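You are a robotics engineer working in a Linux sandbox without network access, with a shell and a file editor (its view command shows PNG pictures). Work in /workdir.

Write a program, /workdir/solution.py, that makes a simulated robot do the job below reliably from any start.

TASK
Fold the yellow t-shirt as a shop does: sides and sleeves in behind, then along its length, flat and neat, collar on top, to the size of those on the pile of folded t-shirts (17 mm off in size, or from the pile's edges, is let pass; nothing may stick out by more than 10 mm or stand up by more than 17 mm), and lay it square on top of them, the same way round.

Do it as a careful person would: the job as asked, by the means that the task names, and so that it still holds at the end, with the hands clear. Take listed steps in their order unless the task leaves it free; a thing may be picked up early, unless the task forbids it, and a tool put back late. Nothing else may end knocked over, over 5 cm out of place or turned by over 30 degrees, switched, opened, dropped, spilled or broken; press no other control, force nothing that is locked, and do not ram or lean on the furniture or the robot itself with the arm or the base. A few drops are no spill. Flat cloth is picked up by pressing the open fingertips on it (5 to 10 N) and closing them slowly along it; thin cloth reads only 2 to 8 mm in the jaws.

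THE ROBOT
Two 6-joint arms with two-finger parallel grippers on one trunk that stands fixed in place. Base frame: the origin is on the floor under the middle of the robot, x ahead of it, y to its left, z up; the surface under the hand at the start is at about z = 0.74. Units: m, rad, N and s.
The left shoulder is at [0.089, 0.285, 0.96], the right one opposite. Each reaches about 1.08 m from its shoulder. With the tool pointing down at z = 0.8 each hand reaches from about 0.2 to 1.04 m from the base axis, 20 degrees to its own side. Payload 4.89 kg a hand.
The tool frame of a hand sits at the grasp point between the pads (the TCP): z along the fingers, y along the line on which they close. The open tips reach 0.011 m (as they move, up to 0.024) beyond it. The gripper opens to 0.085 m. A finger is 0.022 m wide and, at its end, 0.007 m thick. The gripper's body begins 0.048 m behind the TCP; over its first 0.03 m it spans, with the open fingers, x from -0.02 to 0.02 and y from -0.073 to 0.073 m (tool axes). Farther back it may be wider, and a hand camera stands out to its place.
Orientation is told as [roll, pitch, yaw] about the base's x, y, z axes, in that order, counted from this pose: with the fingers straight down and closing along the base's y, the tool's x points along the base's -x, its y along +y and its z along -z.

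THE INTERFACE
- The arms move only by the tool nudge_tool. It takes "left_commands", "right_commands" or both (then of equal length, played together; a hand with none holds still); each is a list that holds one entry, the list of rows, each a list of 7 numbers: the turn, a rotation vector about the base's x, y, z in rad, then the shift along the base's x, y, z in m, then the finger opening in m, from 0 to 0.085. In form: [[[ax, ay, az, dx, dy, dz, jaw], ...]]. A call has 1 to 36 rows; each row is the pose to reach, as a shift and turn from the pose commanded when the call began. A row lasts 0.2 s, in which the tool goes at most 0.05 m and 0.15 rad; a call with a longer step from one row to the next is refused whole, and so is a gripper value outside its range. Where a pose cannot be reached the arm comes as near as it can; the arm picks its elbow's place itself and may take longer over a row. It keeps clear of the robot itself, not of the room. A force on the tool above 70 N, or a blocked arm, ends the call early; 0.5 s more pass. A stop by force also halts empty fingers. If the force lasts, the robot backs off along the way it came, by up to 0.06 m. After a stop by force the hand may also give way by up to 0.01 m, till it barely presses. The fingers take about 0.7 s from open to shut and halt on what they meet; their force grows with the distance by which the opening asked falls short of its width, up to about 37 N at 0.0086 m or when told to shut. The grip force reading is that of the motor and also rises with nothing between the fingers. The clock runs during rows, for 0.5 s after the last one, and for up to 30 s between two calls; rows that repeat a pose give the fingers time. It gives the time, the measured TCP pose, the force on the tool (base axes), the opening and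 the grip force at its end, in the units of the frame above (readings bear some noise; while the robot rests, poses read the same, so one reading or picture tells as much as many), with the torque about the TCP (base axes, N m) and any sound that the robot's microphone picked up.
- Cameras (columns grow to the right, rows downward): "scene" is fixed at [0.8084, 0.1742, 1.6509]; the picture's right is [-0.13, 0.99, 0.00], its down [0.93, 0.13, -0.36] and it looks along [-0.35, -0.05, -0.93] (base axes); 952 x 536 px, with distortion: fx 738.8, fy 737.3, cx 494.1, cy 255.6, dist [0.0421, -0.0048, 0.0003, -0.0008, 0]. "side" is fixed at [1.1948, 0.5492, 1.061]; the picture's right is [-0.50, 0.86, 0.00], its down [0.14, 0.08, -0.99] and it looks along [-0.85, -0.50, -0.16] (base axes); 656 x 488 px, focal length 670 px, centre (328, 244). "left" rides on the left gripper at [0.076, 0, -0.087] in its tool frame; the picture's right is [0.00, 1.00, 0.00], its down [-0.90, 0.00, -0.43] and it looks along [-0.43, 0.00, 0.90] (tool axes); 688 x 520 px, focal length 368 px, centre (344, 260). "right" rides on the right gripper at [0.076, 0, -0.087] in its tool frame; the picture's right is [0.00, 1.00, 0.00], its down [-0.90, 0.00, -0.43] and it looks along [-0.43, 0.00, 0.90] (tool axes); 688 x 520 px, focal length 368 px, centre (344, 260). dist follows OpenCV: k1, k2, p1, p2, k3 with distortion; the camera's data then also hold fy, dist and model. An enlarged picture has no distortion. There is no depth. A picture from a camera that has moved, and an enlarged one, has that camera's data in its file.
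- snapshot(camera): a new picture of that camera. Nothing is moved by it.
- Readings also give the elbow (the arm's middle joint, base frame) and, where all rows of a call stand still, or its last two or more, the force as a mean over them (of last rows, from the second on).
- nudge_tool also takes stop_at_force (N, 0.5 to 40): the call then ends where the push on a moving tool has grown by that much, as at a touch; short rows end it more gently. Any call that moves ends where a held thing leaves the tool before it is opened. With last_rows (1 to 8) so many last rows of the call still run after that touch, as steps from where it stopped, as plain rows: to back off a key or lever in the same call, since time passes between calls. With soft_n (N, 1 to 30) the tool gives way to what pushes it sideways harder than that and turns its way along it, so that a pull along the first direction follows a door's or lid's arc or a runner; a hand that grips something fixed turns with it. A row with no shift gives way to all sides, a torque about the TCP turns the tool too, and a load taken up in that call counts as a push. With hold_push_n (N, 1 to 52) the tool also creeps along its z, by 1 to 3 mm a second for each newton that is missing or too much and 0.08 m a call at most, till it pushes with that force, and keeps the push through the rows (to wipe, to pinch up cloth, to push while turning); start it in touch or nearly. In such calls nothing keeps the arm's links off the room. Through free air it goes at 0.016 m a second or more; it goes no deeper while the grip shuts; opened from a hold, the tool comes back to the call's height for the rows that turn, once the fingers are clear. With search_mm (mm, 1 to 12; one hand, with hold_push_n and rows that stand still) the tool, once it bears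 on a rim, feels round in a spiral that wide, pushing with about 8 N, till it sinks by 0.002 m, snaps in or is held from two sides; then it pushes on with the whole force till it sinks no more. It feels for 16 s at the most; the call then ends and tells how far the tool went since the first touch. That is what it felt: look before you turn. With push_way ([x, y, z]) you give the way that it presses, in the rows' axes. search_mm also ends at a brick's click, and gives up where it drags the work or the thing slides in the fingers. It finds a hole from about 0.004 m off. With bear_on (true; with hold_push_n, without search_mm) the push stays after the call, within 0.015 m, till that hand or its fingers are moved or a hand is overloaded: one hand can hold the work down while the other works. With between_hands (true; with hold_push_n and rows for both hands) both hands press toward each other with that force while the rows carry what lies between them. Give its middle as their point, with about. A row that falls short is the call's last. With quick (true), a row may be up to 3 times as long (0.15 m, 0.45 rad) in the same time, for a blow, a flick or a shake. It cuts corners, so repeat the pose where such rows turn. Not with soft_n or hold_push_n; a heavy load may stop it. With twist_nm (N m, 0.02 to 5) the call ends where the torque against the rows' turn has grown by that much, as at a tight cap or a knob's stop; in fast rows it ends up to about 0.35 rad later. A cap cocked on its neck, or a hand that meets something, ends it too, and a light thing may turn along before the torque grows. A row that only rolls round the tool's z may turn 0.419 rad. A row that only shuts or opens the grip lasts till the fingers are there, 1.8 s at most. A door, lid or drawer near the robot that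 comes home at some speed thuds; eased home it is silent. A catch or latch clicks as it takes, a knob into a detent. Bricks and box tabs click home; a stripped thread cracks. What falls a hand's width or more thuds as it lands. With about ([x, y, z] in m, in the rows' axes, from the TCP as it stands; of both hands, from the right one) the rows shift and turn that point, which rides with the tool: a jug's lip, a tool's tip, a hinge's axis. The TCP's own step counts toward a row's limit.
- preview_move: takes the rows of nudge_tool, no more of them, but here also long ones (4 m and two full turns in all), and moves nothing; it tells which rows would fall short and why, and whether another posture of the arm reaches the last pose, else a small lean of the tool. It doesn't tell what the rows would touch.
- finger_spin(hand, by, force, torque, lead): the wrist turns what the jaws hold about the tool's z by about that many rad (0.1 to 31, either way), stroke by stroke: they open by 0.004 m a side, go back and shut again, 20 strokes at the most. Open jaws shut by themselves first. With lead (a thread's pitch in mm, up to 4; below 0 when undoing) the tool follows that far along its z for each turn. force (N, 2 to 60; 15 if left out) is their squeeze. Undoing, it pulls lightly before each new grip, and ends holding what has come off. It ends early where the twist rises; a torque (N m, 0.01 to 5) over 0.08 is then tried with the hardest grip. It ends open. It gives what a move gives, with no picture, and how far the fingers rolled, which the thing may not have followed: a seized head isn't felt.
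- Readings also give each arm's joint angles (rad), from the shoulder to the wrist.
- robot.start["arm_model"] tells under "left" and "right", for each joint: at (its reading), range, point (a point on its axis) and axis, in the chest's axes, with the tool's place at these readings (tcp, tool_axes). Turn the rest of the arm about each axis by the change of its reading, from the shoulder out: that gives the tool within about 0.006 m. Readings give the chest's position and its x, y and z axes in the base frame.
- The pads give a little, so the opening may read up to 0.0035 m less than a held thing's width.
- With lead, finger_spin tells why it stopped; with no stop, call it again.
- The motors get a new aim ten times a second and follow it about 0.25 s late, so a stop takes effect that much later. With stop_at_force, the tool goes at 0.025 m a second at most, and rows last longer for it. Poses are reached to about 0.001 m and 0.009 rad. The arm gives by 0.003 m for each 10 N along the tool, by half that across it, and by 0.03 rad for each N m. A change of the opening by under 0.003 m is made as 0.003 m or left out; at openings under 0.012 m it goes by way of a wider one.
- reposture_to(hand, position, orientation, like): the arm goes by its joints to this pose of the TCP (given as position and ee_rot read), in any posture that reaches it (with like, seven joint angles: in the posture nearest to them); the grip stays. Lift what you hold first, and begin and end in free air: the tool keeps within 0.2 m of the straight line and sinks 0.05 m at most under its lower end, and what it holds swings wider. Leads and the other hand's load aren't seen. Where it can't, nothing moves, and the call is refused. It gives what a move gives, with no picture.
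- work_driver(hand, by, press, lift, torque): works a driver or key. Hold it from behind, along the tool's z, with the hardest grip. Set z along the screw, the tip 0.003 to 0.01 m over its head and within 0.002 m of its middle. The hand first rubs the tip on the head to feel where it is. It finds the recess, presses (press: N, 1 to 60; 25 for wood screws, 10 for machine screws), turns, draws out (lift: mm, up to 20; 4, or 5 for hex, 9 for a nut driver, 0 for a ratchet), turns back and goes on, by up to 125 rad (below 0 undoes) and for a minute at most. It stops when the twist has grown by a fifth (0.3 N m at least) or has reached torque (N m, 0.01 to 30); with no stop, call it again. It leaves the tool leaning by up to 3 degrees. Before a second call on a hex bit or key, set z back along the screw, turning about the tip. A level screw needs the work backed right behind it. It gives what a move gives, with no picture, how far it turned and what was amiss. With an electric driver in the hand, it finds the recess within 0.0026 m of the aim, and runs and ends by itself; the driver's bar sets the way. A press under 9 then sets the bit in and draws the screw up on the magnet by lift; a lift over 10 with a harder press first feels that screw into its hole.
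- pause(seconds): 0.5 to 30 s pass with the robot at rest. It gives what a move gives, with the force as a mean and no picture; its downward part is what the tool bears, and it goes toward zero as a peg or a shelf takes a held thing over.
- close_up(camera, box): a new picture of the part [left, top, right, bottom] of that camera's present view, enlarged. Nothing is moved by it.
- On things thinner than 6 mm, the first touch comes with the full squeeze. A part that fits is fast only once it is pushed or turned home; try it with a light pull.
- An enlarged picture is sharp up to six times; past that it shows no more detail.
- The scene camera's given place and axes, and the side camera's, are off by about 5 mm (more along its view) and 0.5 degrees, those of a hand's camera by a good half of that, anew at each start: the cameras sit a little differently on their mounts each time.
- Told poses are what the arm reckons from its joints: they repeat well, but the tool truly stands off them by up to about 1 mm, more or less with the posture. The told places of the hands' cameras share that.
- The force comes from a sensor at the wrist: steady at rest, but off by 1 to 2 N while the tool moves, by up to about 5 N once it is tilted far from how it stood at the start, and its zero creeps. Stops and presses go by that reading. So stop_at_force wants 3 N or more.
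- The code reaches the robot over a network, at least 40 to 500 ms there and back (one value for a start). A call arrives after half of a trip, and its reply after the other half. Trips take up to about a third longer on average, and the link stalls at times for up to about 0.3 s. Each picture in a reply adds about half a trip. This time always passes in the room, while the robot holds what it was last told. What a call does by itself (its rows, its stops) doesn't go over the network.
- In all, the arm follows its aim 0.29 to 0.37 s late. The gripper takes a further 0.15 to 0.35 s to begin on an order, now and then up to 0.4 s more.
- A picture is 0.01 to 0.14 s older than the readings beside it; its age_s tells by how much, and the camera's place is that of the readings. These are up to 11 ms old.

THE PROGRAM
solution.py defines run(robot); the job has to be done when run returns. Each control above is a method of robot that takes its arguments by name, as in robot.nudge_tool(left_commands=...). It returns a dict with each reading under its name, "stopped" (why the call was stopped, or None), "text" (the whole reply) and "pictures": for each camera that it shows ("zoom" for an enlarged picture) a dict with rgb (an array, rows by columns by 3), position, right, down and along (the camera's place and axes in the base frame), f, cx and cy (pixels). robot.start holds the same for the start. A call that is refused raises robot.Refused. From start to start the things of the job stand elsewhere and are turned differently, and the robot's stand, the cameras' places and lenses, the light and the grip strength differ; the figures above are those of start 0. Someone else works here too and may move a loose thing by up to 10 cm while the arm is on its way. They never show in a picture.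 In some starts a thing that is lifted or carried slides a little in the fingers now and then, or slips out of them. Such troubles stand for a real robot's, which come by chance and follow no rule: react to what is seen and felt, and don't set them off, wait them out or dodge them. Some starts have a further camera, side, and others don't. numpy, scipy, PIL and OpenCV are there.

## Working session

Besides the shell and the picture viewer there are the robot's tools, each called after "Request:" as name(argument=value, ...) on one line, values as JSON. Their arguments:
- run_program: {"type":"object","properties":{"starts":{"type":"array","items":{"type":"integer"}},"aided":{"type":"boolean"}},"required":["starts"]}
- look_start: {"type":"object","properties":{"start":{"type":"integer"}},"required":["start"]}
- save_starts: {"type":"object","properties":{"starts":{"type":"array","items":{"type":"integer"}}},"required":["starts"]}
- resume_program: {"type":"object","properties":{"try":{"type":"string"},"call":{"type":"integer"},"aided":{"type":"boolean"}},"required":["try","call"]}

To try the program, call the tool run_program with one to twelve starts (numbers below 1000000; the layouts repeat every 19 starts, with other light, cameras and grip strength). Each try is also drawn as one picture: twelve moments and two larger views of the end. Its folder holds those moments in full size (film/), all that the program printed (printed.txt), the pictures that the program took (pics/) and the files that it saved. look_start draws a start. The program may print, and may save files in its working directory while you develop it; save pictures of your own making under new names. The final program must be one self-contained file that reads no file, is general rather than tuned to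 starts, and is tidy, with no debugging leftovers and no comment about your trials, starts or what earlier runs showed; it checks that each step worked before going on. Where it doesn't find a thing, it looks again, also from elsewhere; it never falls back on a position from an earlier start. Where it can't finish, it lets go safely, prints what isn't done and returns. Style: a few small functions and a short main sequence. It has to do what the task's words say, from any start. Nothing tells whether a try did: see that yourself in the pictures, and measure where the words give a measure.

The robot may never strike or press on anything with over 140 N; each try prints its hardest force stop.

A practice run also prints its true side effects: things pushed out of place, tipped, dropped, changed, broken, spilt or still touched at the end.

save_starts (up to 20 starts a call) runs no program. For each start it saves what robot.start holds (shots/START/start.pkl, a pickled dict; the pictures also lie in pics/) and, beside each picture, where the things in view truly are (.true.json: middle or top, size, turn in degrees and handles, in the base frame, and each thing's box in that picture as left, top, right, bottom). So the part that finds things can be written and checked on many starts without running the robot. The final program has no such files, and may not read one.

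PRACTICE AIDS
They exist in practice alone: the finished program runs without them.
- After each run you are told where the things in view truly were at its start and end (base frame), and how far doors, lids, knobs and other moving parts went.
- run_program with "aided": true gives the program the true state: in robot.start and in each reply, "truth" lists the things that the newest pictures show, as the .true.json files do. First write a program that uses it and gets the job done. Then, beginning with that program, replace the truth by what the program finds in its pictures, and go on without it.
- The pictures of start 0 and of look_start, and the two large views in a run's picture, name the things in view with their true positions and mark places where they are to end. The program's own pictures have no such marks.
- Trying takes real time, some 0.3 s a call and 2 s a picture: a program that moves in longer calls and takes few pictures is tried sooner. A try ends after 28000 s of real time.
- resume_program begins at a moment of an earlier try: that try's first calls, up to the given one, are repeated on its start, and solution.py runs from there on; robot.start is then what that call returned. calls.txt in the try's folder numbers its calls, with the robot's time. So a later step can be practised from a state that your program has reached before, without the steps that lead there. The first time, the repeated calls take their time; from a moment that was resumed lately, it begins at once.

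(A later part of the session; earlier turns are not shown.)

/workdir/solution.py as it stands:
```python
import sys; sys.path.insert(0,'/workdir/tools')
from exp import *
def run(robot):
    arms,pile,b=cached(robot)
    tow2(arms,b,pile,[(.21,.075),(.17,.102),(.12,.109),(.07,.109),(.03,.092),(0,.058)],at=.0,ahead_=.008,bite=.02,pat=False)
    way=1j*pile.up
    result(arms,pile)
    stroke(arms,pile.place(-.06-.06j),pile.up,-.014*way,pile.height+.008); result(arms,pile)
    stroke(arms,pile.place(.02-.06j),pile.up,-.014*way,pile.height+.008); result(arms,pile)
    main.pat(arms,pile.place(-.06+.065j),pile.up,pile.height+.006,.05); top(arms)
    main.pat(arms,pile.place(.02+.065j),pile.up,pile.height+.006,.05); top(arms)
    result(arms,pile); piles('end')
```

View /workdir/viz/a.jpg

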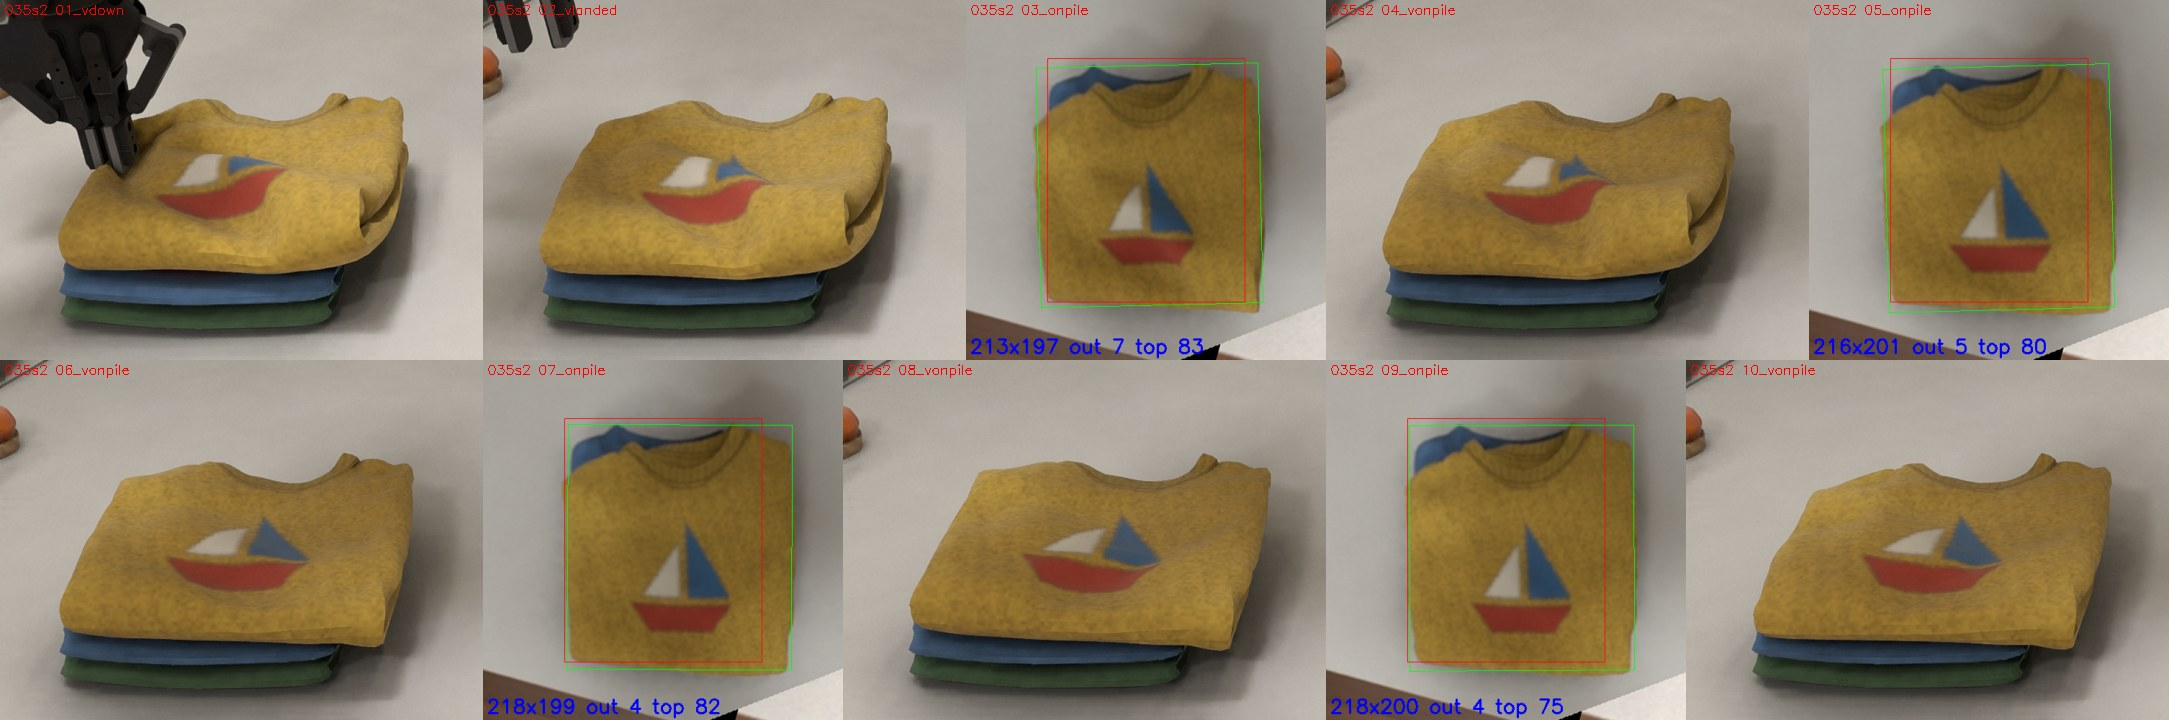

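```bash
cd /workdir && wc -l main.py solution.py tools/*.py && sed -n 1,400p main.py
```

```text
  1059 main.py
    12 solution.py
   159 tools/base.py
    16 tools/chain.py
    69 tools/dev.py
    69 tools/exp.py
    40 tools/fit.py
    29 tools/geo.py
    11 tools/grid.py
   120 tools/hooks.py
   741 tools/main_v18.py
   781 tools/main_v22.py
   968 tools/main_v26.py
  1050 tools/main_v27.py
    12 tools/marks.py
    10 tools/mk.py
    36 tools/mock.py
    34 tools/mock2.py
    57 tools/mock3.py
    20 tools/osheet.py
    16 tools/piles.py
    39 tools/relief.py
    21 tools/sheet.py
    17 tools/t_fit.py
    32 tools/table.py
     9 tools/tops.py
    27 tools/tow.py
  5454 total
"""Spread out a crumpled yellow t-shirt, fold it as a shop does and lay it on the pile.

Places and directions on the table are complex numbers x + iy of the base frame.
A hand's pose is [x, y, height of the shut fingertips over the table, yaw, lean x, lean y, opening].
"""
from contextlib import contextmanager, suppress
from itertools import combinations, permutations, product
from types import SimpleNamespace

import cv2
import numpy as np
from scipy.ndimage import gaussian_filter, gaussian_filter1d, maximum_filter1d
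from scipy.spatial import cKDTree
from scipy.spatial.transform import Rotation

HANDS = ("left", "right")
SIDE = {"left": 1, "right": -1}
OTHER = {"left": "right", "right": "left"}
BASE = {"left": 0.06 + 0.42j, "right": 0.06 - 0.42j}
BASE_Z, TABLE_Z, TABLE_DEPTH = 0.96, 0.74, 0.70
FINGERTIP, OPEN = 0.0245, 0.085
TOOL_DOWN = np.diag([-1.0, 1.0, -1.0])
UP = np.array([0.0, 0.0, 1.0])
SHOULDER_GRIP, SHOULDER_EXTRA, HEM_TAPER, LENGTH_EXTRA, ARCH, EDGE_AHEAD = 0.17, 0.006, 0.012, 0.033, 0.5, 0.03
SIDE_BITE, FIRST_BITE, SLIDE_SPEED, SLIDE_PUSH, FORCE_SLIDE = 0.028, 0.036, 0.025, 4, []
SCOOP, BALANCE = 0.008, -0.015


class Setback(Exception):
    """A step did not work; the shirt has to be looked at anew."""


class Unable(Exception):
    """The job cannot be carried on."""


# ---------------------------------------------------------------- geometry

def unit(z):
    return z / (np.abs(z) + 1e-12)


def dot(a, b):
    return (a * np.conj(b)).real


def length(v):
    return np.linalg.norm(v, axis=-1)


def median(z):
    return complex(np.median(z.real), np.median(z.imag))


def space(z, height=0.0):
    return np.stack(np.broadcast_arrays(np.real(z), np.imag(z), height), -1)


def plane(p):
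    return p[..., 0] + 1j * p[..., 1]


def pose(place, height, yaw, lean=0j, jaw=0.0):
    return np.array([place.real, place.imag, height, yaw, np.real(lean), np.imag(lean), jaw])


def moved(q, shift=0j, rise=0.0, jaw=None):
    q = q + pose(complex(shift), rise, 0.0)
    return q if jaw is None else np.r_[q[:6], jaw]


def tool_frames(poses):
    """TCP positions and tool axes of poses."""
    q = np.atleast_2d(poses)
    turn = Rotation.from_rotvec(space(-1j * plane(q[:, 4:6]))) * Rotation.from_rotvec(q[:, 3:4] * UP)
    axes = turn.as_matrix() @ TOOL_DOWN
    return q[:, :3] + TABLE_Z * UP - FINGERTIP * axes[:, :, 2], axes


def pose_at(hand, tip, axes, jaw):
    """The pose with the fingertips at a point over the table and the tool along given axes."""
    lean = unit(plane(axes[:, 2])) * np.arccos(np.clip(-axes[2, 2], -1, 1))
    ahead = -plane(Rotation.from_rotvec(space(1j * lean)).apply(axes[:, 0]))
    return pose(plane(tip), tip[2], yaw_of(hand, plane(tip), ahead), lean, jaw)


def heading_to(hand, offset):
    """The direction of an arm's plane when its wrist is at an offset from its base."""
    return unit(offset) * np.exp(1j * SIDE[hand] * np.arcsin(np.minimum(1, 0.134 / np.abs(offset))))


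def yaw_of(hand, place, ahead):
    """The yaw that turns the side opposite the camera to a direction, within the wrist's range."""
    heading = heading_to(hand, place - BASE[hand])
    return np.angle(heading) + np.angle(ahead / heading)


# ---------------------------------------------------------------- the arms

HAND_BALLS = np.array([
    (0, 0, 0.005, 0.018), (0, 0.035, -0.04, 0.026), (0, -0.035, -0.04, 0.026), (0, 0.04, -0.07, 0.026),
    (0, -0.04, -0.07, 0.026), (0, 0, -0.105, 0.045), (0, 0, -0.16, 0.045), (0, 0, -0.21, 0.045),
    (0, 0, -0.262, 0.05), (0.08, 0, -0.095, 0.028), (-0.055, 0, -0.10, 0.03)])
RADII = np.r_[HAND_BALLS[:, 3], [0.05] * 4, [0.045] * 5, 0.07, 0.075, [0.055] * 4, 0.075, 0.07, 0.07]
WRIST, SHOULDER = slice(0, 14), slice(-6, None)
UPPER_ARM, FOREARM, LEAST_SPAN, ARM_SPAN = 0.425, 0.392, 0.14, 0.797
BEAM_FRONT, BEAM_TOP, MAST = 0.17, 0.80, 0.06 + 0j


def posture(hand, poses):
    """How far the arm is stretched, its wrist roll, and the centres of balls that cover it."""
    tcp, axes = tool_frames(poses)
    side, base, fingers = SIDE[hand], space(BASE[hand], BASE_Z), axes[:, :, 2]
    wrist = tcp - 0.242 * fingers - base
    heading = heading_to(hand, plane(wrist))
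    ahead, across = space(heading), side * space(1j * heading)
    link = side * np.cross(fingers, across)
    link /= length(link)[:, None]
    knuckle = wrist - 0.1 * link
    forearm_end = knuckle + 0.127 * across
    out, high = (forearm_end * ahead).sum(1), forearm_end[:, 2]
    span = np.hypot(out, high)
    lift = np.arctan2(high, out) + np.arccos(
        np.clip((span ** 2 + UPPER_ARM ** 2 - FOREARM ** 2) / (2 * UPPER_ARM * span), -1, 1))
    elbow = UPPER_ARM * (np.cos(lift)[:, None] * ahead + np.sin(lift)[:, None] * UP)
    arm = [knuckle + 0.03 * link, knuckle - 0.02 * link, (knuckle + forearm_end) / 2, forearm_end + 0.015 * across]
    arm += [forearm_end + t * (elbow - forearm_end) for t in (0.18, 0.36, 0.54, 0.72, 0.88, 1)]
    arm += [t * elbow - 0.14 * across for t in (1, 0.8, 0.6, 0.4, 0.2, 0)] + [0 * elbow, 0 * elbow - 0.1 * UP]
    balls = np.concatenate([tcp[:, None] + np.einsum("nij,kj->nki", axes, HAND_BALLS[:, :3]),
                            np.stack(arm, 1) + base], 1)
    roll = np.arctan2(-(axes[:, :, 0] * np.cross(link, fingers)).sum(1), -(axes[:, :, 0] * link).sum(1))
    return span, roll, balls


def within_reach(hand, poses, way=None):
    """The poses, leaning away from the shoulder (or a given way) as far as it takes to reach them."""
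    poses = np.atleast_2d(poses)
    outward = np.zeros_like(poses)
    outward[:, 4:6] = space(unit(plane(poses) - BASE[hand]) if way is None else way)[..., :2]
    outward[posture(hand, poses)[0] <= ARM_SPAN] = 0
    low, high = np.zeros((len(poses), 1)), np.full((len(poses), 1), 1.2)
    for _ in range(9 if outward.any() else 0):
        middle = (low + high) / 2
        reached = posture(hand, poses + middle * outward)[0][:, None] <= ARM_SPAN
        low, high = np.where(reached, low, middle), np.where(reached, middle, high)
    return poses + high * outward


def timed(start, paths, speed=0.048, turn=0.14):
    """Rows that take the hands from their start poses through the paths, in step with each other."""
    count = max(len(path) for path in paths.values())
    keys = {h: np.array([start[h], *paths.get(h, [])]) for h in HANDS}
    keys = {h: np.pad(k, ((0, count + 1 - len(k)), (0, 0)), "edge") for h, k in keys.items()}
    fine, limit = {h: [keys[h][:1]] for h in HANDS}, []
    for i, step in enumerate(np.broadcast_to(speed, count)):
        change = {h: keys[h][i + 1] - keys[h][i] for h in HANDS}
        n = 1 + int(max(max(6 * length(d[:3]) / step, 6 * length(d[3:6]) / turn) for d in change.values()))
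        for h in HANDS:
            fine[h].append(keys[h][i] + np.arange(1, n + 1)[:, None] / n * change[h])
        limit += [step] * n
    fine = {h: within_reach(h, np.concatenate(fine[h])) for h in HANDS}
    effort = 0
    for h in HANDS:
        tcp, axes = tool_frames(fine[h])
        turns = Rotation.from_matrix(axes[1:] @ axes[:-1].transpose(0, 2, 1)).magnitude()
        effort = np.maximum(effort, np.maximum(length(np.diff(tcp, axis=0)) / limit, turns / turn))
    clock = np.r_[0, np.cumsum(effort + 1e-9)]
    n = int(np.ceil(clock[-1]))
    ticks = clock[-1] * np.arange(1, n + 1) / n
    return {h: np.stack([np.interp(ticks, clock, column) for column in fine[h].T], 1) for h in HANDS}


def gap(balls, radii, others, other_radii):
    return (length(balls[:, :, None] - others[:, None]) - radii[:, None] - other_radii).min()


def clearance(rows, table):
    """The least room (m) that rows leave to the robot itself, to the wall and table, and in reach."""
    room, balls = [], {}
    for h in HANDS:
        span, roll, balls[h] = posture(h, rows[h])
        wrist = balls[h][:, WRIST]
        over_beam = np.hypot(np.maximum(0, wrist[..., 0] - BEAM_FRONT), np.maximum(0, wrist[..., 2] - BEAM_TOP))
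        room += [10 * (ARM_SPAN + 0.006 - span.max()), span.min() - LEAST_SPAN, 0.3 * (3.0 - np.abs(roll).max()),
                 (TABLE_DEPTH - table.local(plane(balls[h])).imag - RADII).min(),
                 (balls[h][:, 5:, 2] - RADII[5:]).min() - TABLE_Z + 0.01,
                 (np.minimum(over_beam, np.abs(plane(wrist) - MAST) - 0.03) - RADII[WRIST]).min(),
                 gap(wrist, RADII[WRIST], balls[h][:, SHOULDER], RADII[SHOULDER]), np.abs(plane(wrist[:, 8]) - BASE[h]).min() - 0.18]
    return min(*room, gap(balls["left"], RADII, balls["right"], RADII))


class Arms:
    """Moves the two hands along checked paths and keeps track of where they are."""

    def __init__(self, robot, table):
        self.robot, self.table, self.reading = robot, table, robot.start
        self.pose, self.aim, self.unsure = {}, {}, set()
        for h in HANDS:
            self.take_reading(h)

    def take_reading(self, hand):
        axes = Rotation.from_euler("xyz", self.reading[hand + "_ee_rot"]).as_matrix() @ TOOL_DOWN
        tip = np.array(self.reading[hand + "_position"]) + FINGERTIP * axes[:, 2] - TABLE_Z * UP
        jaw = self.pose[hand][6] if hand in self.pose else min(OPEN, self.reading[hand + "_gripper_width"])
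        self.pose[hand] = self.aim[hand] = pose_at(hand, tip, axes, jaw)

    def room(self, paths, start=None):
        return clearance(timed(start or self.aim, paths), self.table)

    def move(self, paths, speed=0.048, **options):
        """Follows the paths; returns whether a stop that was asked for ended the move."""
        rows = timed(self.aim, paths, speed)
        if clearance(rows, self.table) < min(0.012, clearance(self.pose, self.table) - 0.003):
            raise Setback("no room for a move")
        touched = self.play({h: rows[h] for h in paths}, **options)
        if not touched and not options:
            self.aim.update({h: path[-1] for h, path in paths.items()})
        return touched

    def play(self, rows, **options):
        for first in range(0, len(next(iter(rows.values()))), 36):
            commands = {}
            for h, poses in rows.items():
                part = np.asarray(poses[first:first + 36])
                tcp, axes = tool_frames(np.vstack([self.pose[h], part]))
                turns = Rotation.from_matrix(axes[1:] @ axes[0].T).as_rotvec()
                commands[h + "_commands"] = [np.c_[turns, tcp[1:] - tcp[0], np.clip(part[:, 6], 0, OPEN)].tolist()]
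                self.pose[h] = self.aim[h] = part[-1]
            self.reading = self.robot.nudge_tool(**commands, **options)
            stopped = self.reading["stopped"]
            short = any(length(tool_frames(self.pose[h])[0][0] - self.reading[h + "_position"]) > 0.012 for h in rows)
            for h in rows:
                if stopped or short or "hold_push_n" in options:
                    self.unsure.add(h)
                    self.take_reading(h)
                elif h in self.unsure and self.pose[h][2] > 0.07:
                    self.unsure.remove(h)
                    self.take_reading(h)
            if stopped and "stop_at_force" in options and "as was asked" in stopped:
                return True
            if stopped or short and "hold_push_n" not in options:
                raise Setback(stopped or "a hand fell short of its aim")
        return False

    def holds(self, hand):
        return self.pose[hand][6] == 0 and self.reading[hand + "_gripper_width"] > 0.0007

    def picture(self, camera):
        return self.robot.snapshot(camera=camera)["pictures"][camera]


# ---------------------------------------------------------------- seeing

def project(picture, points):
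    """Pixel places of points in space."""
    d = points - np.asarray(picture["position"])
    depth = np.maximum(d @ np.asarray(picture["along"]), 1e-3)
    x, y = d @ np.asarray(picture["right"]) / depth, d @ np.asarray(picture["down"]) / depth
    if picture.get("dist") is not None:
        k1, k2, p1, p2, k3 = picture["dist"]
        r2 = np.minimum(x * x + y * y, 1.5)
        gain = 1 + k1 * r2 + k2 * r2 ** 2 + k3 * r2 ** 3
        x, y = x * gain + 2 * p1 * x * y + p2 * (r2 + 2 * x * x), y * gain + p1 * (r2 + 2 * y * y) + 2 * p2 * x * y
    columns, rows = picture["f"] * x + picture["cx"], picture.get("fy", picture["f"]) * y + picture["cy"]
    return np.clip(columns, -9, 9999).astype(np.float32), np.clip(rows, -9, 9999).astype(np.float32)


def hsv(rgb):
    return cv2.cvtColor(rgb, cv2.COLOR_RGB2HSV).astype(int).transpose(2, 0, 1)


class Table:
    """The table's corner next to the robot; local places are u + iv, u along its front, v toward the wall."""

    def __init__(self, pictures):
        grid = np.add.outer(np.arange(-0.3, 1.3, 0.005), 1j * np.arange(-1.1, 1.1, 0.005))
        floor = top = 0
        for picture in pictures:
            hue, saturation, value = hsv(cv2.GaussianBlur(picture["rgb"], (0, 0), 1))
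            wood = ((hue < 16) | (hue > 170)) & (saturation > 75) & (value > 25) & (value < 175)
            pale = (saturation < 85) & (value > 95) & ~wood
            pixels = project(picture, space(grid, TABLE_Z))
            floor = np.minimum(1, floor + cv2.remap(wood.astype(np.float32), *pixels, cv2.INTER_LINEAR))
            top = np.minimum(1, top + cv2.remap(pale.astype(np.float32), *pixels, cv2.INTER_LINEAR))
        top = top * (1 - floor)
        edge = (cv2.dilate(floor, np.ones((3, 3))) > 0.5) & (top > 0.5)
        slope = np.gradient(cv2.GaussianBlur(top - floor, (0, 0), 2))
        points, inward = grid[edge], unit(slope[0] + 1j * slope[1])[edge]

        def border(direction):
            votes, bins = np.histogram(dot(points[dot(inward, direction) > 0.9], direction), np.arange(-1.5, 1.5, 0.004))
            votes = np.convolve(votes, [1, 2, 1], "same")
            return np.sqrt(votes.max()), (bins[votes.argmax()] + 0.002) * direction

        self.along = max(np.exp(1j * np.radians(np.arange(-90, 180, 0.5))), key=lambda d: border(d)[0] + border(-1j * d)[0])
        self.back = -1j * self.along
        self.corner = border(self.along)[1] + border(self.back)[1]

    def place(self, local):
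        return self.corner + self.along * np.conj(local)

    def local(self, place):
        return np.conj((place - self.corner) / self.along)


def top_view(pictures, grid, height):
    """What hand pictures show beyond and between the open fingers, as seen from straight above a grid of places."""
    points = space(grid, TABLE_Z + height)
    view, nearest = np.zeros(grid.shape + (3,), np.uint8), np.full(grid.shape, np.inf)
    for picture in pictures:
        columns, rows = project(picture, points)
        high, wide = picture["rgb"].shape[:2]
        beyond = (columns >= 0) & (columns < wide - 1) & (rows >= 0) & (rows < 0.58 * high)
        between = (np.abs(columns - wide / 2) < 0.17 * wide) & (rows >= 0) & (rows < 0.92 * high)
        distance = length(points - picture["position"]) + ~beyond
        better = (beyond | between) & (distance < nearest)
        view[better] = cv2.remap(picture["rgb"], columns, rows, cv2.INTER_LINEAR)[better]
        nearest[better] = distance[better]
    return view


def tints(view):
    """Log ratios red to green (real) and green to blue (imaginary), which shade does not change."""
    light = np.log(cv2.GaussianBlur(view, (0, 0), 0.8) + 4.0)
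    return light[..., 0] - light[..., 1] + 1j * (light[..., 1] - light[..., 2])


def is_yellow(view):
    tint = tints(view)
    return (tint.imag - tint.real > 0.25) & (tint.real > 0.08)


def largest_patch(mask, grid):
    """The largest patch of a mask: its filled area and its outline with outward normals."""
    mask = cv2.morphologyEx(mask.astype(np.uint8), cv2.MORPH_OPEN, np.ones((3, 3)))
    contours = cv2.findContours(mask, cv2.RETR_EXTERNAL, cv2.CHAIN_APPROX_NONE)[0]
    if not contours:
        return None
    contour = max(contours, key=cv2.contourArea)
    filled = cv2.drawContours(np.zeros_like(mask), [contour], 0, 1, -1).astype(bool)
    points = grid[contour[:, 0, 1], contour[:, 0, 0]]
    smooth = gaussian_filter1d(points, 6, mode="wrap")
    normals = 1j * unit(np.roll(smooth, 1) - np.roll(smooth, -1))
    normals *= np.sign(dot(points - points.mean(), normals).sum())
    return SimpleNamespace(filled=filled, area=filled.sum() * abs(grid[0, 1] - grid[0, 0]) ** 2, centre=grid[filled].mean(),
                           points=gaussian_filter1d(points, 1.5, mode="wrap"), normals=normals)


# Half the outline of the flat shirt: from between the collar's tips, real part up, imaginary part sideways.
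CUFF_TOP, CUFF_BOTTOM, HEM_CORNER = -0.114 + 0.25j, -0.194 + 0.195j, -0.42 + 0.152j
HALF_OUTLINE = [("neck", -0.019), ("neck", -0.0135 + 0.03j), ("shoulder", 0.0515j), ("shoulder", -0.0095 + 0.061j),
                ("shoulder", -0.0235 + 0.089j), ("sleeve", -0.041 + 0.133j), ("sleeve", -0.052 + 0.155j),
                ("cuff", CUFF_TOP), ("armpit", CUFF_BOTTOM), ("side", -0.18 + 0.158j), ("hem", HEM_CORNER),
                (None, HEM_CORNER.real)]


def mirrored(z, side):
    return z.real + 1j * side * np.imag(z)


def make_pattern():
    rows = []
    for (part, a), (_, b) in zip(HALF_OUTLINE, HALF_OUTLINE[1:]):
        n = round(abs(b - a) / 0.004)
        rows += [(mirrored(a + (k + 0.5) / n * (b - a), side), mirrored(-1j * unit(b - a), side), part, side,
                  {"neck": 2.5, "shoulder": 2.0, "side": 0.6, "hem": 0.6}.get(part, 1.0))
                 for k in range(n) for side in (1, -1)]
    return SimpleNamespace(**dict(zip(("points", "normals", "part", "side", "weight"), map(np.array, zip(*rows)))))


PATTERN = make_pattern()


def settle_pattern(patch, tree, neck, up):
    """Draws the pattern onto the outline; gives its place and how well each of its points is met."""
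    for slack in (0.015, 0.01, 0.007, 0.005, 0.004, 0.004, 0.006):
        points, normals = neck + up * PATTERN.points, up * PATTERN.normals
        distance, nearest = tree.query(space(points))
        met = np.exp(-(distance / slack) ** 2 / 2) * (dot(normals, patch.normals[nearest]) > 0.85)
        slopes = np.c_[normals.real, normals.imag, dot(1j * (points - neck), normals)]
        weighted = slopes.T * met * PATTERN.weight
        dx, dy, turn = np.linalg.solve(weighted @ slopes + np.diag([0.1, 0.1, 0.002]),
                                       weighted @ dot(patch.points[nearest] - points, normals))
        neck, up = neck + dx + 1j * dy, up * np.exp(1j * turn)
    return neck, up, met


def fit_pattern(patch):
    """The place of the flat pattern that explains most of a shirt's outline."""
    points, normals, guesses = patch.points[::4], patch.normals[::4], []
    for up in np.exp(1j * np.radians(np.arange(0, 360, 3))):
        i, j = np.nonzero(dot(normals[:, None], up * PATTERN.normals) > 0.95)
        chest = points[i] - up * (PATTERN.points[j] + 0.15) - patch.centre
        votes = gaussian_filter(np.histogram2d(chest.real, chest.imag, 100, [[-0.25, 0.25]] * 2, weights=PATTERN.weight[j])[0], 1)
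        row, column = np.unravel_index(votes.argmax(), votes.shape)
        guesses.append((votes.max(), patch.centre + 0.005 * complex(row - 49.5, column - 49.5) + 0.15 * up, up))
    peaks = [g for k, g in enumerate(guesses) if g[0] >= max(guesses[k - 1][0], guesses[(k + 1) % len(guesses)][0])]
    tree = cKDTree(space(patch.points))
    fits = [settle_pattern(patch, tree, neck, up) for _, neck, up in sorted(peaks, key=lambda g: -g[0])[:12]]
    return max(fits, key=lambda fit: fit[2] @ PATTERN.weight)
```

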